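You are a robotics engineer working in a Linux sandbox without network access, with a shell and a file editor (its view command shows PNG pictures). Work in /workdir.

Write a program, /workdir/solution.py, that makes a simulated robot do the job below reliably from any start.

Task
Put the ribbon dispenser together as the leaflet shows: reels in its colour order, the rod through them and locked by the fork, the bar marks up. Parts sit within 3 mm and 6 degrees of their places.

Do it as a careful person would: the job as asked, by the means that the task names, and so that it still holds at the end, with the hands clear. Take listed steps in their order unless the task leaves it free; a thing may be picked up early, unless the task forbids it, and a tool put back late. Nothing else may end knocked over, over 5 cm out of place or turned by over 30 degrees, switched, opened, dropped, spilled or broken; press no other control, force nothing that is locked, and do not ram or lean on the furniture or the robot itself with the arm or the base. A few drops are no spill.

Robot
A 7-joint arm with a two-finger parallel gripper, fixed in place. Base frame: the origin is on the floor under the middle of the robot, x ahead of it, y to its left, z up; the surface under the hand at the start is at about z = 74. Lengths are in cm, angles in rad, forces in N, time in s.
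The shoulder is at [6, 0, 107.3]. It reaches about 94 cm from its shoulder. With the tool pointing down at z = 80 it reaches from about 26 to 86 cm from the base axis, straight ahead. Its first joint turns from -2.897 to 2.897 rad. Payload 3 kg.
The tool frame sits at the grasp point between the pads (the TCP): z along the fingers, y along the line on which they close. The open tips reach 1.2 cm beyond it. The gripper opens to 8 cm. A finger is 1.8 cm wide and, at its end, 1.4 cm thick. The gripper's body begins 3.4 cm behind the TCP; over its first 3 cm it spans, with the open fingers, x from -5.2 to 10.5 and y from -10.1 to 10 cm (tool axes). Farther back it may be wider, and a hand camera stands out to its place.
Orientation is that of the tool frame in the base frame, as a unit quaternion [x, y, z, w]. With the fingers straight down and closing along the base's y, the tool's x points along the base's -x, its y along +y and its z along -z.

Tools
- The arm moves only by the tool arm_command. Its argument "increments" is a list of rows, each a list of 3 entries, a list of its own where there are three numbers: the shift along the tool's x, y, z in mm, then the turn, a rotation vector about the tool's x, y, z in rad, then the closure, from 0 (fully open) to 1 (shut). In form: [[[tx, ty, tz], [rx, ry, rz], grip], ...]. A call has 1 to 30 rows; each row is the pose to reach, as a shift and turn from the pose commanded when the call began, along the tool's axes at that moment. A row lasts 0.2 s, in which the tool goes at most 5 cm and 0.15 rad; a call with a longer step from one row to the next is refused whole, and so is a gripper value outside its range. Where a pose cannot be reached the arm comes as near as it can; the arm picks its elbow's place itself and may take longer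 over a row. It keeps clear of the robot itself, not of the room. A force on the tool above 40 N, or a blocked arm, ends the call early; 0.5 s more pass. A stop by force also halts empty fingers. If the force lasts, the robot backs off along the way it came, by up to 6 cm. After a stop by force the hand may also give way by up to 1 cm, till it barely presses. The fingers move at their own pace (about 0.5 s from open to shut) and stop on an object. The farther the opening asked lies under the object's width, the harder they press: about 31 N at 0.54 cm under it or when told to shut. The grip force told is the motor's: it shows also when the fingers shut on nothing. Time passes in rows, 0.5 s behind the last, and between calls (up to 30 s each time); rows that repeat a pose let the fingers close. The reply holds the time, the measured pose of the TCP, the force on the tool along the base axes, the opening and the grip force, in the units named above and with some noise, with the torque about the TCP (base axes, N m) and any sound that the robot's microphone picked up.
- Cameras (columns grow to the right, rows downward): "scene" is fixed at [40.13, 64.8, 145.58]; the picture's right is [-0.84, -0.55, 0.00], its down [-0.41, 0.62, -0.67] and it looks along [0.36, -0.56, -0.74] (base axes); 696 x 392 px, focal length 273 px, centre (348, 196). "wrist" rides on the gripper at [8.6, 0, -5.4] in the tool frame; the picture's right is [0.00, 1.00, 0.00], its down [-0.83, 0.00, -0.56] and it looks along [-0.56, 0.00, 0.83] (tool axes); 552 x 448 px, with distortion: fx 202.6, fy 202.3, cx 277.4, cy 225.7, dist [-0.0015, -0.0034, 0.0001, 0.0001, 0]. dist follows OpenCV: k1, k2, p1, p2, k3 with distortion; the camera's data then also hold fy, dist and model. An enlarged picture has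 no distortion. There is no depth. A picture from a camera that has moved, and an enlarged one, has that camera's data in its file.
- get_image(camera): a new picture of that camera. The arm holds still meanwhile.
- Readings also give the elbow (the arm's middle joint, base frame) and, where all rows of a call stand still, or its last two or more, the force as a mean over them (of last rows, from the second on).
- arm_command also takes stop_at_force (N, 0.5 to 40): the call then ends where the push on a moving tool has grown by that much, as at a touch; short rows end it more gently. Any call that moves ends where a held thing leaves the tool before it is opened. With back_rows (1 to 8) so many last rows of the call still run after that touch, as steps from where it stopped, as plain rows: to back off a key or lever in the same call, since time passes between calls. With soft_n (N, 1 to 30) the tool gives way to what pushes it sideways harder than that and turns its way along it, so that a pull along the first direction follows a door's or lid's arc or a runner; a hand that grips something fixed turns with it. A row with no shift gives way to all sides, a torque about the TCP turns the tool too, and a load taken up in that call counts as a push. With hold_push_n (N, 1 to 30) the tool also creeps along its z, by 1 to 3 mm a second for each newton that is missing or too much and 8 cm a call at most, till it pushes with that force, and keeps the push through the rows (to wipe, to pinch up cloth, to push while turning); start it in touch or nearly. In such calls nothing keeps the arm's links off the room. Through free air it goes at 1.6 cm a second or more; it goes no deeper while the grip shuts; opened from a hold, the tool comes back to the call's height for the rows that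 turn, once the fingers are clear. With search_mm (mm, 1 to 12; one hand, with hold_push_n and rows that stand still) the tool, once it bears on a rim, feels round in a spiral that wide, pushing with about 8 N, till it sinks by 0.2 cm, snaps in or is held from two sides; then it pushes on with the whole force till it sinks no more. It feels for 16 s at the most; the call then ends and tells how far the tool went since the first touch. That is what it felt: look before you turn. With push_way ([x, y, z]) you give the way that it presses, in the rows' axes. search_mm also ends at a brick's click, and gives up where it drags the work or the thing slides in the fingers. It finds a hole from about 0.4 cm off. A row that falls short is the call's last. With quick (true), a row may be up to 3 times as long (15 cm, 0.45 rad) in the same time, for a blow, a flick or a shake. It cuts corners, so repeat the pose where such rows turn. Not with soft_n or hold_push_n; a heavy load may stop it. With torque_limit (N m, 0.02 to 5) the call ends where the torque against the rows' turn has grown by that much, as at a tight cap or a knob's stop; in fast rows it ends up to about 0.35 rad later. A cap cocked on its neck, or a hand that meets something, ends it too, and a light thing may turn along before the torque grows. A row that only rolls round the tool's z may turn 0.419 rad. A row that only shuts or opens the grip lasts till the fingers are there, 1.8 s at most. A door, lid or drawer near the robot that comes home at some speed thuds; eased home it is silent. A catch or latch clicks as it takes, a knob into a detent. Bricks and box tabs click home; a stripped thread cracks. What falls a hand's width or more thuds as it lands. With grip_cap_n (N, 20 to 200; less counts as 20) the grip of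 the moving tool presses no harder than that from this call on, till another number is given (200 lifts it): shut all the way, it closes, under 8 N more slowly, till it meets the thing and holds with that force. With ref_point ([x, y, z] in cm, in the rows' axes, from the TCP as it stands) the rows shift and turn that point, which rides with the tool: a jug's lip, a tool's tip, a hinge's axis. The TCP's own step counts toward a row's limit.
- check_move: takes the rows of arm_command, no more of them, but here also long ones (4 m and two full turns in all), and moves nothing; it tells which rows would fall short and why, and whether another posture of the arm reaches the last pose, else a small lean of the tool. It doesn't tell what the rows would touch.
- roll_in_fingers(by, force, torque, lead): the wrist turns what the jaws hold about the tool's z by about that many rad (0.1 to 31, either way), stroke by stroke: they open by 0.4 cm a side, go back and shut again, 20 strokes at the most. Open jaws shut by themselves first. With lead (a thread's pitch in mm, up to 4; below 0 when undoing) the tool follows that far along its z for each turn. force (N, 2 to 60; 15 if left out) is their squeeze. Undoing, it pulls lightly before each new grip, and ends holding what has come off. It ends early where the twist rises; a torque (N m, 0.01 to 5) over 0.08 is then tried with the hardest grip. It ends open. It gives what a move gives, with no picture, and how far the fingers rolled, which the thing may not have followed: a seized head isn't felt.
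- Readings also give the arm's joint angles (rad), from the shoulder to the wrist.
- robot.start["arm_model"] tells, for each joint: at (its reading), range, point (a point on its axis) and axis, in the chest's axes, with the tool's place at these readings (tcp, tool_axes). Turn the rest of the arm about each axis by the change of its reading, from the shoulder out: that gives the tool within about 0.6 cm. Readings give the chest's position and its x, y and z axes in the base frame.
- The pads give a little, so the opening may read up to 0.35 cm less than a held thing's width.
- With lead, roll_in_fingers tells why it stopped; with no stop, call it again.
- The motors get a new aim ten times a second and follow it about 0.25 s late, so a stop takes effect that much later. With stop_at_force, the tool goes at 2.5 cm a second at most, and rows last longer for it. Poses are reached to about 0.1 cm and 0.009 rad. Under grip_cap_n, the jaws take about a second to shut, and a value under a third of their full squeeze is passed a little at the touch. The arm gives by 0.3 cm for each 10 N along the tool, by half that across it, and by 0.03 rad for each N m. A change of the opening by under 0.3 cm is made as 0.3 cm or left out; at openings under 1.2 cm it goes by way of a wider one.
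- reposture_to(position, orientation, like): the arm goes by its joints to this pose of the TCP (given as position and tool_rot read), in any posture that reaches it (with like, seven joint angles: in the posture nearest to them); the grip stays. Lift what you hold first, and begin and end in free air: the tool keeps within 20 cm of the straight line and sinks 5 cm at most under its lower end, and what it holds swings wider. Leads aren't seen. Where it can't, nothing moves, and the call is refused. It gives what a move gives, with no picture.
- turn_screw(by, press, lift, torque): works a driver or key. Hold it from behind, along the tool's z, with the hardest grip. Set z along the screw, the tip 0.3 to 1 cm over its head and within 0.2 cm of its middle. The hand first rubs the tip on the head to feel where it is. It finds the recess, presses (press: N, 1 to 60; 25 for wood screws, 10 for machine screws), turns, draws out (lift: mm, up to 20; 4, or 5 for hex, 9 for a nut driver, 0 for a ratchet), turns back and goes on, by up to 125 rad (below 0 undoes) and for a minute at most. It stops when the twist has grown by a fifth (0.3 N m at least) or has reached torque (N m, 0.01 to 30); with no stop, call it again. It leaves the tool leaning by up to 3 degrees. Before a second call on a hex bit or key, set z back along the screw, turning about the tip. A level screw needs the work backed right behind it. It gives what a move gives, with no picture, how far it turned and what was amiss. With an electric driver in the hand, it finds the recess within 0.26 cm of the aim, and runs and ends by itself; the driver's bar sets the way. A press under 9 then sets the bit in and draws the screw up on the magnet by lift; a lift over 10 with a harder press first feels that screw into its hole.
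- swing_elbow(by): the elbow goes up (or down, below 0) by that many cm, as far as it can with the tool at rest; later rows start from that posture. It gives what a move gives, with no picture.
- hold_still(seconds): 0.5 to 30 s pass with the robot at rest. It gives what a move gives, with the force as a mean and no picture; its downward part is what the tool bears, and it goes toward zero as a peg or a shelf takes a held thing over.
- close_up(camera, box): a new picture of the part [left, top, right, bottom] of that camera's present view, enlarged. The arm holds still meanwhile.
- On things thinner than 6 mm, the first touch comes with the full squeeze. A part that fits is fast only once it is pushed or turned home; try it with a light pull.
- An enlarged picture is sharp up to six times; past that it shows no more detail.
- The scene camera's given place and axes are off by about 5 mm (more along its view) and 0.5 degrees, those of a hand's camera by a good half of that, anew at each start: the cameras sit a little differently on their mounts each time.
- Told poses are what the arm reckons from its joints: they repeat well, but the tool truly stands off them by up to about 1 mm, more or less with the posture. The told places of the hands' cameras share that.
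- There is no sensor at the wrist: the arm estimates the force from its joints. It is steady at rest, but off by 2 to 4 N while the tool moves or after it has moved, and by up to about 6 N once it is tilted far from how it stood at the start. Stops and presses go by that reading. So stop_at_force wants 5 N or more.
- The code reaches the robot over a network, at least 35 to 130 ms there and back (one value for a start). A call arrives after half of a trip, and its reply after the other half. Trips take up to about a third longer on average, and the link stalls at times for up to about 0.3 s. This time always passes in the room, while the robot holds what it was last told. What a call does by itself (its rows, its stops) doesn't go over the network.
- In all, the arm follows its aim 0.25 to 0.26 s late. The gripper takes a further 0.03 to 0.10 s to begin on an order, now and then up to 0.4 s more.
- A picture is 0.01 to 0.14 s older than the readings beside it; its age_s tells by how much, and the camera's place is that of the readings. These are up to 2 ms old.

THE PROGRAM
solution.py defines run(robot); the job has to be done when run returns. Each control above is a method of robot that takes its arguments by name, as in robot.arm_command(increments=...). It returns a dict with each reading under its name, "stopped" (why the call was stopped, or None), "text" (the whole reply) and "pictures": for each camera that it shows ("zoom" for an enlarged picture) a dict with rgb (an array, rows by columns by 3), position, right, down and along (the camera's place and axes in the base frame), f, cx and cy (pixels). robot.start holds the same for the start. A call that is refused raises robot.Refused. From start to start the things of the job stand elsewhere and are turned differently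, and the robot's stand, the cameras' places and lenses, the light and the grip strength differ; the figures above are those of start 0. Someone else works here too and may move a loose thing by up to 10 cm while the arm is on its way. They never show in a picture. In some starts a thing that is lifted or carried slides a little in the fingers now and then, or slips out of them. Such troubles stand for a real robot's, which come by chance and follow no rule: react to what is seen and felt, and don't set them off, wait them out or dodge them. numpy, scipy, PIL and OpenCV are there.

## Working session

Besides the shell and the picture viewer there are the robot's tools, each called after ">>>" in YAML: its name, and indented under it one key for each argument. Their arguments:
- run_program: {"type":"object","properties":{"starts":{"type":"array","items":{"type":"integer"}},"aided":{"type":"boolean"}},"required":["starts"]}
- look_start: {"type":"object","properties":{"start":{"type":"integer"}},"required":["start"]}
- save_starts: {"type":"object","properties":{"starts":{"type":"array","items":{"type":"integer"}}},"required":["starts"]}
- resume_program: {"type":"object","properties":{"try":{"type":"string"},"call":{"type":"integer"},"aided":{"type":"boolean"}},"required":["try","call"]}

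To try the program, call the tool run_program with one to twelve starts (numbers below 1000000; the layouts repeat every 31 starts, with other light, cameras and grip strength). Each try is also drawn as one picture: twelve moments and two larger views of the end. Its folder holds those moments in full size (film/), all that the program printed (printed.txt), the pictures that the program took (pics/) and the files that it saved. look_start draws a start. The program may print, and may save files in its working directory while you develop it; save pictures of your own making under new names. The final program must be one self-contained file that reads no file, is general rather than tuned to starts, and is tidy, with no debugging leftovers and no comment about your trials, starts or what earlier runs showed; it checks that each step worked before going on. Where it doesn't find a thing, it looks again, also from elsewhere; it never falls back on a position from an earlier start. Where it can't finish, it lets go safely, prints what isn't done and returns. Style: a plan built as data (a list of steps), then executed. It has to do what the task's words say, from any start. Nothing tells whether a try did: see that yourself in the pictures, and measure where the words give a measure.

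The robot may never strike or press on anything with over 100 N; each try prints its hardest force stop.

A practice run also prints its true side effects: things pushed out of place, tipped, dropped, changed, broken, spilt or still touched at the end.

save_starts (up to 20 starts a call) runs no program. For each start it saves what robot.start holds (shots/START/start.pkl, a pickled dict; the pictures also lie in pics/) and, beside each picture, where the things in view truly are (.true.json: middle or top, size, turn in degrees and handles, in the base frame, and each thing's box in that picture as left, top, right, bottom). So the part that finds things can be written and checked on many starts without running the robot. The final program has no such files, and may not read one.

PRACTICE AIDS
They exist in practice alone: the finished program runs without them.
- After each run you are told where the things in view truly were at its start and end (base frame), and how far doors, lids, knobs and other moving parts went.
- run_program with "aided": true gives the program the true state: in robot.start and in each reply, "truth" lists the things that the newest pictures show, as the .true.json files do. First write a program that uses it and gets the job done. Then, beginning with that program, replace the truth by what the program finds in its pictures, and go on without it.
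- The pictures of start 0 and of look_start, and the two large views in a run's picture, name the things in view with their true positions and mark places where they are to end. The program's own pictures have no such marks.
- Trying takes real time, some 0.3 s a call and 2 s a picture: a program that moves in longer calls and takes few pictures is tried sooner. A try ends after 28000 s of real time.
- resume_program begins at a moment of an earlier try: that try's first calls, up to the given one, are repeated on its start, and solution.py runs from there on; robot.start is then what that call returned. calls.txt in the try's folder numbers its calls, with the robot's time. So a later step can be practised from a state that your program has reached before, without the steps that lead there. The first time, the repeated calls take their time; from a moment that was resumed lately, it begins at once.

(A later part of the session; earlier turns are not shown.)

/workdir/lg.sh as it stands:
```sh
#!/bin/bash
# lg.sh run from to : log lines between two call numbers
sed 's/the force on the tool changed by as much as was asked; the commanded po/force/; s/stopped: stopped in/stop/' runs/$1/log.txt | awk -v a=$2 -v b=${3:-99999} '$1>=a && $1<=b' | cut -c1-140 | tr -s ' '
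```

View /workdir/runs/015_start0/film.png

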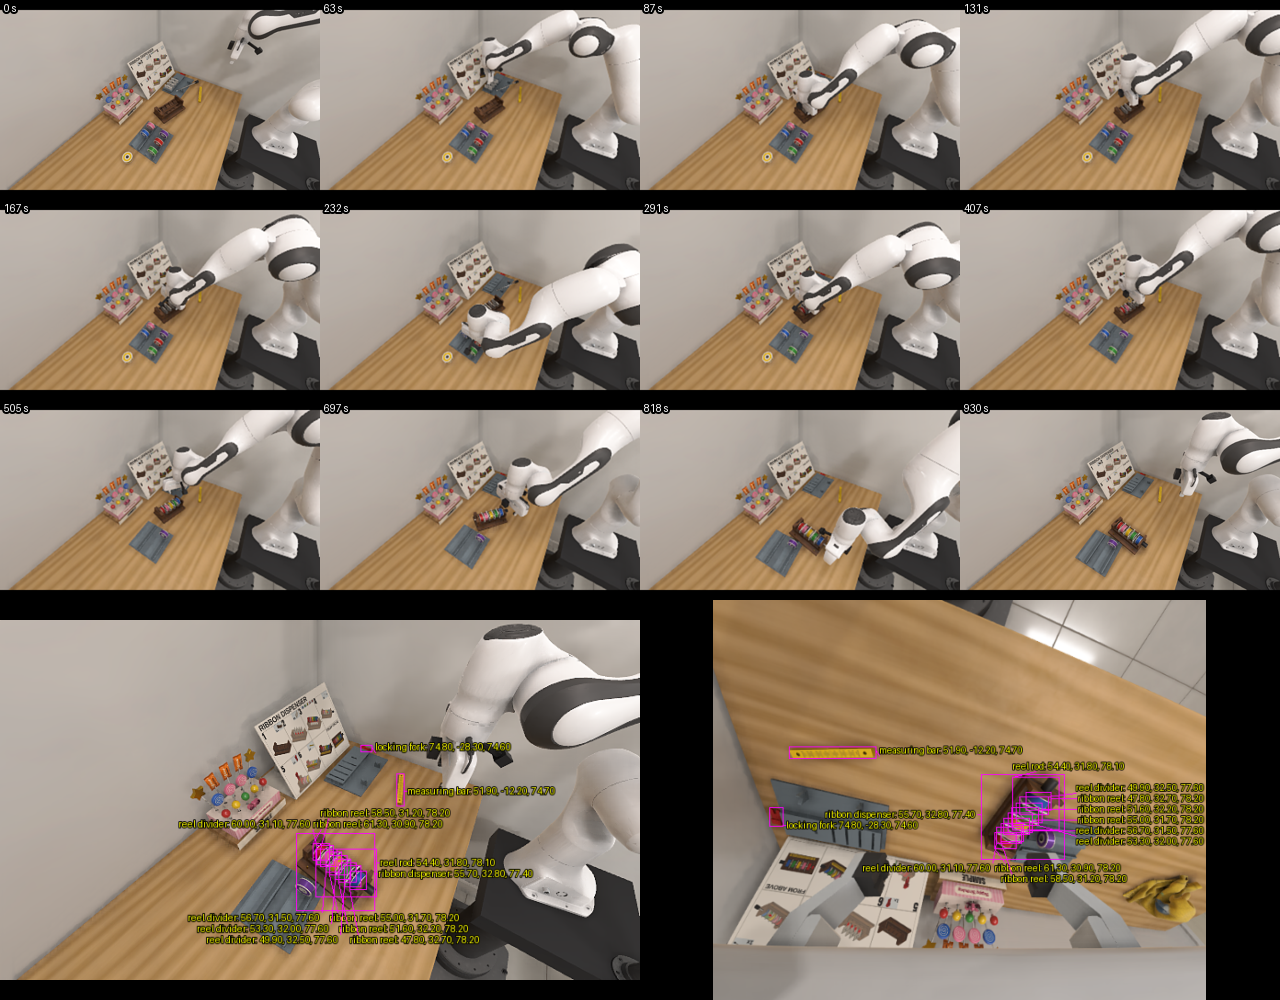

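```bash
cd /workdir && n=$(grep -m1 "INSTALL rod" runs/015_start6/log.txt | awk '{print $1}'); ./lg.sh 015_start6 $n | grep -v "INSTALL\|stock" | cut -c1-125 | sed -n 2,40p; echo; grep -B4 "slipped" runs/015_start7/log.txt | cut -c1-150| tr -s ' '
```

```text
 318 565 misses [-0.01 0.02 0.22] [-0.01 0.01 -0.01]
 322 570 find rod [ 65.82 -24.49 76.71] err[ 0.02 0.01 -0.09] q0.41(e0.64)/1 [320, 322]
 322 570 take w0.86 c0.0 -0/-0 r0.57
 325 576 confirm [ 65.79 -24.48 76.77] err[-0.01 0.02 -0.03] q0.55(e0.77)
 329 584 took 0.74
 329 584 insert 0/-0 r0.47
 331 589 grip [-0.05 -0.01 -0.09] [0. 0.1 0. ] q0.27(e0.92) [ 0.06 -0.07 0.06]
 331 589 disp [61.03 4.57 74.01] yaw 136.04 q0.47(e0.70)
 333 594 grip [-0.07 -0.01 -0.09] [-0. 0.1 -0. ] q0.41(e0.79) [ 0.07 0.03 -0.02]
 336 606 misses [3.02 0.11 0.37] [ 3.02 0.01 -0.11]
 343 616 find rod [58.61 6.98 77.95] err[ 0.01 -0.12 -0.05] q0.27(e0.76)/2 [341, 343]
 343 616 misses [2.91 0.08 0.1 ] [ 2.91 -0.03 -0.08]
 343 616 _press
 343 616 misses [2.91 0.08 0.1 ] [ 2.91 -0.03 -0.08]
 346 624 disp [61.06 4.58 74.01] yaw 136.06 q0.52(e0.73)
 348 631 stop row 14: force [51.54, 13.73, 78.01] [-0.7, 0.5, 0.5]
 354 641 find rod [60.8 5.06 77.72] err[ 0.2 0.06 -0.28] q0.22(e0.73)/3 [352, 354]
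 354 641 misses [0. 0.35 1.55] [ 0. -0.16 -0.31]
 354 641 take w2.40 c0.6 1/0 r0.77
 357 650 confirm [60.7 5.04 77.75] err[ 0.1 0.04 -0.25] q0.18(e0.92)
 361 659 took 2.27
 361 659 set down 2/0 r0.32 [ 48.4 -18.44 75.54]
 363 662 stopped: the held thing left the tool; the commanded pose is now the measured one [48.68, 1.98, 82.33] [-0.2, -2.7, 
 364 664 !! _set_down the rod has slipped out of the fingers
 369 671 not located rod q0.04(e0.35)/3 in [367, 369]
 385 705 find rod [58.27 -4.9 77.3 ] err[ 0.07 0.2 -0.7 ] q0.38(e0.68)/1 [383, 385]
 385 705 misses [0.22 0.76 3.67] [ 0.22 -0.29 -0.7 ]
 385 705 take w2.40 c0.5 -7/-0 r0.50
 388 712 confirm [58.27 -4.94 77.36] err[ 0.07 0.16 -0.64] q0.51(e0.79)
 392 720 took 2.27
 392 720 set down -8/0 r0.23 [52.18 13.6 75.52]
 394 725 stopped: the held thing left the tool; the commanded pose is now the measured one [52.07, 10.28, 83.78] [-1.0, -1.5,
 395 726 !! _set_down the rod has slipped out of the fingers
 400 733 not located rod q0.00(e0.36)/4 in [398, 400]
 412 755 not located rod q0.06(e0.40)/3 in [410, 412]
 418 764 not located rod q0.00(e0.00)/0 in [414, 416, 418]
 426 773 not located rod q0.00(e0.00)/0 in [420, 422, 424]
 434 786 not located rod q0.00(e0.00)/0 in [428, 430, 432]
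 440 795 not located rod q0.00(e0.00)/0 in [436, 438, 440]

 81 153 confirm [ 75.85 -32.05 76.8 ] err[ 0.05 -0.05 -0. ] q0.76(e0.91)
 85 161 took 6.64
 85 161 insert 0/0 r0.45
 86 163 stopped: the held thing left the tool; the commanded pose is now the measured one [72.35, -20.08, 85.06] [0.1, 1.3, 0.8]
 87 164 !! _insert the divider 3 has slipped out of the fingers
--
 335 577 confirm [45.58 50.46 74.85] err[ 0.08 0.06 -0.05] q0.44(e0.75)
 339 585 took 0.76
 339 585 insert -0/-0 r0.47
 341 589 stopped: the held thing left the tool; the commanded pose is now the measured one [57.3, 28.99, 85.35] [0.4, -0.1, 1.1]
 342 591 !! _insert the rod has slipped out of the fingers
--
 350 606 confirm [62.28 25.42 76.35] err[ 0.08 0.02 -0.05] q0.54(e0.81)
 354 614 took 0.80
 354 614 set down 2/0 r0.32 [43.71 53.63 75.54]
 356 620 stopped: the held thing left the tool; the commanded pose is now the measured one [46.3, 51.2, 79.76] [0.0, 0.2, 0.9]
 357 621 !! _set_down the rod has slipped out of the fingers
--
 394 685 find rod [45.57 50.48 74.71] err[-0.03 -0.12 -0.19] q0.45(e0.72)/1 [392, 394]
 394 685 take w0.86 c0.0 3/-0 r0.15
 397 690 confirm [45.61 50.49 74.82] err[ 0.01 -0.11 -0.08] q0.32(e0.69)
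 401 698 stopped: stopped in row 9: the held thing left the tool; the commanded pose is now the measured one [49.28, 56.93, 79.1] [-0.6, -0.2, 
 402 699 !! _take the rod has slipped out of the fingers
```

```bash
cd /workdir && ./lg.sh 015_start7 305 500 | grep -v "INSTALL\|stock" | cut -c1-110 | sed 's/the commanded pose is now the measured one//' | awk 'NR>1' | head -64
```

```text
 309 528 misses [0.01 0.05 0.52] [ 0.04 -0.03 0.01]
 313 532 find rod [ 60.68 -40.47 75.79] err[-0.02 0.03 -0.01] q0.51(e0.74)/1 [311, 313]
 313 532 take w0.86 c0.4 -0/0 r0.92
 316 537 confirm [ 60.68 -40.49 75.79] err[-0.02 0.01 -0.01] q0.64(e0.82)
 320 545 took 0.76
 320 545 set down 2/0 r0.32 [47.29 53.63 75.54]
 325 557 stop row 12: force [47.32, 53.66, 75.57] [1.1, 1.0, 3.6]
 332 571 find rod [45.56 50.47 74.88] err[ 0.06 0.07 -0.02] q0.39(e0.66)/1 [330, 332]
 332 571 take w0.86 c0.0 2/-0 r0.22
 335 577 confirm [45.58 50.46 74.85] err[ 0.08 0.06 -0.05] q0.44(e0.75)
 339 585 took 0.76
 339 585 insert -0/-0 r0.47
 341 589 stopped: the held thing left the tool;  [57.3, 28.99, 85.35
 342 591 !! _insert the rod has slipped out of the fingers
 347 598 find rod [62.26 25.45 76.29] err[ 0.06 0.05 -0.11] q0.50(e0.74)/2 [345, 347]
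 347 598 take w0.86 c0.4 -7/0 r0.68
 350 606 confirm [62.28 25.42 76.35] err[ 0.08 0.02 -0.05] q0.54(e0.81)
 354 614 took 0.80
 354 614 set down 2/0 r0.32 [43.71 53.63 75.54]
 356 620 stopped: the held thing left the tool;  [46.3, 51.2, 79.76]
 357 621 !! _set_down the rod has slipped out of the fingers
 362 627 find rod [49.89 47.98 74.53] err[ 0.09 -0.02 -0.37] q0.39(e0.68)/2 [360, 362]
 362 627 take w0.86 c0.4 3/0 r0.49
 365 634 confirm [49.86 48. 74.54] err[ 0.06 -0. -0.36] q0.45(e0.84)
 369 642 took 0.80
 369 642 set down 2/0 r0.47 [51.88 46.85 75.96]
 371 647 stop row 14: force [51.91, 46.82, 75.8] [0.8, 0.3, 1.9]
 378 656 find rod [45.46 50.24 74.49] err[ 0.16 0.04 -0.41] q0.38(e0.70)/1 [376, 378]
 378 656 take w0.86 c0.4 3/-0 r0.47
 381 662 confirm [45.36 50.27 74.56] err[ 0.06 0.07 -0.34] q0.37(e0.76)
 385 670 took 0.76
 385 670 set down 2/0 r0.47 [49.18 56.91 75.96]
 387 676 stop row 13: force [49.21, 56.97, 75.89] [-0.9, 0.8, 1.8]
 394 685 find rod [45.57 50.48 74.71] err[-0.03 -0.12 -0.19] q0.45(e0.72)/1 [392, 394]
 394 685 take w0.86 c0.0 3/-0 r0.15
 397 690 confirm [45.61 50.49 74.82] err[ 0.01 -0.11 -0.08] q0.32(e0.69)
 401 698 stop row 9: the held thing left the tool;  [49.28, 56.93, 7
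 402 699 !! _take the rod has slipped out of the fingers
 407 705 find rod [45.88 50.2 74.84] err[-0.02 -0.1 -0.06] q0.48(e0.72)/1 [405, 407]
 407 705 take w0.86 c0.0 2/-0 r0.21
 410 709 confirm [45.9 50.23 74.84] err[-0. -0.07 -0.06] q0.29(e0.64)
 414 717 took 0.76
 414 717 insert -0/-0 r0.47
 417 722 grip [-0.22 0.03 -0.02] [-0. 0.2 0. ] q0.29(e0.79) [ 0.05 -0.07 -0. ]
 417 722 disp [62.04 -5.83 73.99] yaw -62.19 q0.46(e0.68)
 419 727 grip [-0.32 0.03 -0.01] [-0. 0.3 0.1] q0.61(e0.82) [ 0.17 -0.11 0.01]
 422 738 misses [2.98 0.12 0.34] [ 2.98 0.02 -0.12]
 429 748 find rod [63.55 -8.73 77.92] err[0.05 0.07 0.02] q0.25(e0.74)/2 [427, 429]
 429 748 misses [2.73 0.1 0.08] [ 2.73 -0.03 -0.09]
 429 748 _press
 429 748 misses [2.73 0.1 0.08] [ 2.73 -0.03 -0.09]
 432 754 disp [62.06 -5.86 73.99] yaw -62.19 q0.48(e0.70)
 434 761 stop row 13: force [68.14, -17.53, 78.04] [3.1, -2.2, 0.5]
 440 771 find rod [62.25 -6.43 77.98] err[ 0.05 -0.03 -0.02] q0.21(e0.76)/2 [438, 440]
 440 771 misses [0.12 0.09 1.46] [ 0.12 -0.08 -0.02]
 444 777 find fork [ 71.04 -42.59 77.09] err[ 0.14 -0.09 -0.11] q0.30(e0.57)/5 [442, 444]
 444 777 take w1.30 c0.0 1/1 r0.92
 447 782 confirm [ 71.01 -42.56 77.08] err[ 0.11 -0.06 -0.12] q0.45(e0.77)
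 451 790 took 1.28
 451 790 insert -0/-0 r0.47
 454 798 grip [-0.16 0. -0. ] [-0. 4.2 0.1] q0.49(e0.86) [-0.03 -0.06 -0.18]
 454 798 disp [62.03 -5.91 73.99] yaw -62.19 q0.36(e0.60)
 456 800 grip [-0.15 -0.01 0. ] [-0. 4.2 0.3] q0.47(e0.84) [-0.08 -0.04 -0.12]
 458 803 stop row 5: forces [57.93, 2.49, 84.78] [0.5, 0.1, 1.6]
```

```bash
cd /workdir && f(){ ./lg.sh $1 $2 $3 | grep -v "INSTALL\|stock" | cut -c1-105; }; f 015_start7 459 505; echo; n=$(grep -m1 "INSTALL fork" runs/015_start1/log.txt | awk '{print $1}'); f 015_start1 $((n+1)) $((n+75)) | head -42
```

```text
 461 806 stop row 6: forces [57.94, 2.44, 84.88] [0.6, -0.9, 0.8]
 461 806 misses [3.31 0.13 0.17] [ 0.12 -0.05 3.31]
 464 811 stop row 11: force [57.88, 2.61, 83.77] [0.9, -0.6, -0.2]
 464 811 misses [2.2 0.07 0.08] [-0.07 -0.02 2.2 ]
 467 815 stop row 6: forces [58.04, 2.37, 84.87] [0.0, 1.2, 2.6]
 467 815 misses [3.3 0.22 0.08] [0.22 0.01 3.3 ]
 470 818 stop row 6: forces [57.86, 2.69, 84.86] [0.0, -0.4, 1.3]
 470 818 misses [3.28 0.14 0.48] [-0.14 0.01 3.28]
 472 821 !! _insert the fork doesn't go in
 472 821 insert 4/-0 r0.46
 474 822 grip [-0.02 0.01 -0.02] [-0. -0.2 0.1] q0.58(e0.87) [-0.12 -0.06 -0.2 ]
 474 822 disp [62.02 -5.92 73.99] yaw -62.22 q0.22(e0.49)
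 476 824 grip [-0.02 0.01 -0.02] [ 0.1 -0.2 0.1] q0.50(e0.86) [-0.12 -0.02 -0.14]
 478 828 stop row 14: force [57.82, 2.57, 82.89] [-1.1, -1.3, 0.0]
 478 828 misses [1.34 0.11 0.11] [-0.03 -0.11 1.34]
 481 835 stop row 14: force [57.89, 2.47, 82.53] [1.6, 2.3, 2.5]
 481 835 misses [0.98 0.12 0.6 ] [ 0.07 -0.1 0.98]
 488 848 find fork [57.66 2.51 79.79] err[-0.04 0.11 0.19] q0.44(e0.66)/1 [486, 488]
 488 848 misses [0.2 0.07 3.95] [-0.07 0.02 0.2 ]
 488 848 _press
 488 848 misses [0.2 0.07 3.95] [-0.07 0.02 0.2 ]
 491 854 disp [62.09 -5.85 73.99] yaw -62.08 q0.24(e0.50)
 493 859 stop row 7: forces [57.7, 2.44, 83.44] [-0.1, 0.6, 1.9]
 499 868 find fork [57.76 2.3 79.57] err[ 0.06 -0.1 -0.03] q0.52(e0.72)/1 [497, 499]
 499 868 misses [-0.02 0.15 2.21] [ 0.15 -0.01 -0.02]
 503 875 find bar [ 51.67 -38.08 74.68] err[ 0.07 0.02 -0.02] q0.60(e0.77)/1 [501, 503]
 503 875 take w1.80 c0.0 -0/-0 r0.90

 327 587 find fork [ 74.63 -24.77 75.23] err[ 0.03 -0.07 0.03] q0.41(e0.67)/1 [325, 327]
 327 587 _slide
 330 594 confirm [ 74.66 -24.8 75.18] err[ 0.06 -0.1 -0.02] q0.54(e0.75)
 331 598 stop row 15: force [74.34, -24.12, 77.14] [1.4, -1.5, 2.1]
 342 614 find fork [ 66.85 -26.38 74.82] err[ 0.05 -0.18 -0.08] q0.31(e0.59)/4 [340, 342]
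 342 614 _slide
 345 622 confirm [ 66.79 -26.34 74.86] err[-0.01 -0.14 -0.04] q0.36(e0.66)
 346 625 stop row 13: force [66.56, -25.78, 77.1] [1.8, -0.5, 0.5]
 353 640 find fork [ 56.4 -17.95 74.62] err[ 0. -0.05 0.02] q0.33(e0.59)/5 [351, 353]
 353 640 take w2.40 c0.7 20/0 r0.15
 356 649 confirm [ 56.41 -17.95 74.62] err[ 0.01 -0.05 0.02] q0.49(e0.73)
 360 658 took 2.36
 360 658 insert -70/-0 r0.45
 365 667 grip [-0.44 -0.01 0.36] [ 0.1 -0.9 0.1] q0.26(e0.57) [ 0.05 -0.07 -0.49]
 365 667 disp [60.18 15.24 74. ] yaw -87.97 q0.02(e0.24)
 365 667 !! _insert the fork has slid in the fingers
 365 667 insert -71/0 r0.44
 367 670 grip [0.24 0. 0.01] [ 0. 2.6 -0.1] q0.34(e0.60) [ 0.03 -0.16 -0.32]
 367 670 disp [60.19 15.26 74. ] yaw -87.98 q0.00(e0.21)
 369 672 grip [0.17 0.01 0.02] [ 0. 3.3 -0.2] q0.41(e0.65) [ 0.01 -0.19 -0.32]
 371 676 stop row 7: forces [59.88, 25.74, 85.04] [0.3, -0.1, 2.1]
 371 676 misses [3.04 0.09 0.24] [0.01 0.09 3.04]
 374 680 stop row 8: forces [59.73, 25.69, 84.81] [0.7, 0.8, -1.3]
 374 680 misses [2.82 0.09 0.24] [ 0.05 -0.07 2.82]
 377 684 stop row 7: forces [59.85, 25.87, 85.02] [1.6, 1.5, 0.8]
 377 684 misses [3.03 0.14 0.18] [-0.12 0.06 3.03]
 380 688 stop row 7: forces [59.78, 25.6, 85.01] [1.3, 0.8, -0.3]
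 380 688 misses [3.01 0.14 0.27] [ 0.14 -0.01 3.01]
 383 693 stop row 7: forces [59.8, 25.97, 85.02] [1.7, 1.1, 1.0]
 383 693 misses [3.03 0.22 0.17] [-0.22 0.02 3.03]
 385 695 !! _insert the fork doesn't go in
 385 695 set down 22/0 r0.29 [38.93 34.06 75.74]
 390 706 stop row 14: force [38.93, 34.12, 75.67] [0.0, 0.6, 3.7]
 397 716 find fork [39.93 35.84 74.62] err[ 0.03 -0.06 0.02] q0.38(e0.63)/1 [395, 397]
 397 716 take w2.40 c0.8 30/-0 r0.10
```

```bash
cd /workdir && g(){ grep -m1 -B$3 -A$4 "$2" runs/$1/log.txt | sed 's/the force on the tool changed by as much as was asked; the commanded po/force/; s/stopped: stopped in/stop/' | grep -v INSTALL | tr -s ' ' | cut -c1-110; echo; }; g 015_start3 "doesn't go in" 17 9; g 015_start3 "no clear way" 4 4; g 015_start6 "didn't close" 6 5
```

```text
 111 214 take w6.70 c0.0 0/0 r0.65
 114 219 confirm [ 76.54 -13.8 76.77] err[ 0.04 0.1 -0.03] q0.78(e0.92)
 118 228 took 6.61
 118 228 insert -0/-0 r0.45
 120 235 grip [-0.07 0.03 0.02] [-0.1 1.5 0.1] q0.54(e0.74) [ 0. 0.06 -0.13]
 120 235 disp [58.76 12.28 74.1 ] yaw 49.57 q0.35(e0.60)
 122 237 grip [-0.06 0.02 0.01] [-0. 1. 0.] q0.61(e0.79) [-0. 0.03 -0.06]
 124 240 stop row 7: forces [62.05, 16.25, 80.43] [-0.1, -0.9, 2.0]
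 124 240 misses [1.42 0.04 0.2 ] [-0.02 0.04 1.42]
 127 244 stop row 7: forces [62.06, 16.34, 80.64] [0.3, 2.6, 0.0]
 127 244 misses [1.63 0.11 0.21] [0.06 0.09 1.63]
 130 248 stop row 6: forces [62.25, 16.2, 80.67] [2.1, 1.5, -0.7]
 130 248 misses [1.66 0.17 0.2 ] [ 0.08 -0.15 1.66]
 133 251 stop row 7: forces [62.03, 16.39, 80.62] [0.6, 0.5, 0.5]
 133 251 misses [1.61 0.18 0.5 ] [0.08 0.16 1.61]
 136 255 stop row 6: forces [62.31, 16.09, 80.67] [2.1, 1.0, 1.8]
 136 255 misses [1.66 0.26 0.08] [ 0.03 -0.26 1.66]
 138 258 !! _insert the divider 4 doesn't go in
 138 258 insert 1/0 r0.43
 141 264 grip [-0.03 0. 0.01] [-0.1 0.4 -0. ] q0.54(e0.78) [-0.03 0.06 -0.03]
 141 264 disp [58.65 12.21 74.1 ] yaw 49.58 q0.43(e0.67)
 143 266 grip [-0.01 0. -0. ] [-0. -0.2 -0.1] q0.57(e0.80) [-0.02 0.06 -0.01]
 145 270 misses [0.06 0.05 0.08] [0.03 0.04 0.06]
 151 277 find divider 4 [62.01 16.01 77.36] err[ 0.01 0.01 -0.04] q0.72(e0.91)/1 [149, 151]
 151 277 misses [-0.14 0.09 0.7 ] [-0.02 -0.09 -0.14]

 327 557 take w0.86 c0.0 2/-0 r0.13
 330 564 confirm [42.08 18.76 74.9 ] err[0.08 0.06 0. ] q0.45(e0.76)
 334 572 took 0.72
 334 572 insert 0/-15 r0.32
 334 572 !! _insert there is no clear way to a pose
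 334 572 insert 0/-15 r0.32
 334 572 !! _insert there is no clear way to a pose

 187 328 misses [0. 0.03 0.87] [ 0.03 -0. 0. ]
 191 336 find yellow reel [69.27 38.41 75.4 ] err[-0.03 0.01 0. ] q0.68(e0.85)/1 [189, 191]
 191 336 take w5.08 c0.3 32/-2 r0.11
 195 344 confirm [69.28 38.41 75.4 ] err[-0.02 0.01 0. ] q0.67(e0.89)
 197 348 stop row 11: force [69.07, 38.2, 76.67] [-0.3, -1.0, -1.4]
 199 352 !! _take the fingers didn't close on the yellow reel
 204 358 find yellow reel [69.29 38.43 75.39] err[-0.01 0.03 -0.01] q0.67(e0.85)/1 [202, 204]
 204 358 take w5.08 c0.4 -43/4 r0.19
 211 371 confirm [69.28 38.42 75.42] err[-0.02 0.02 0.02] q0.94(e0.97)
 215 379 took 5.06
```

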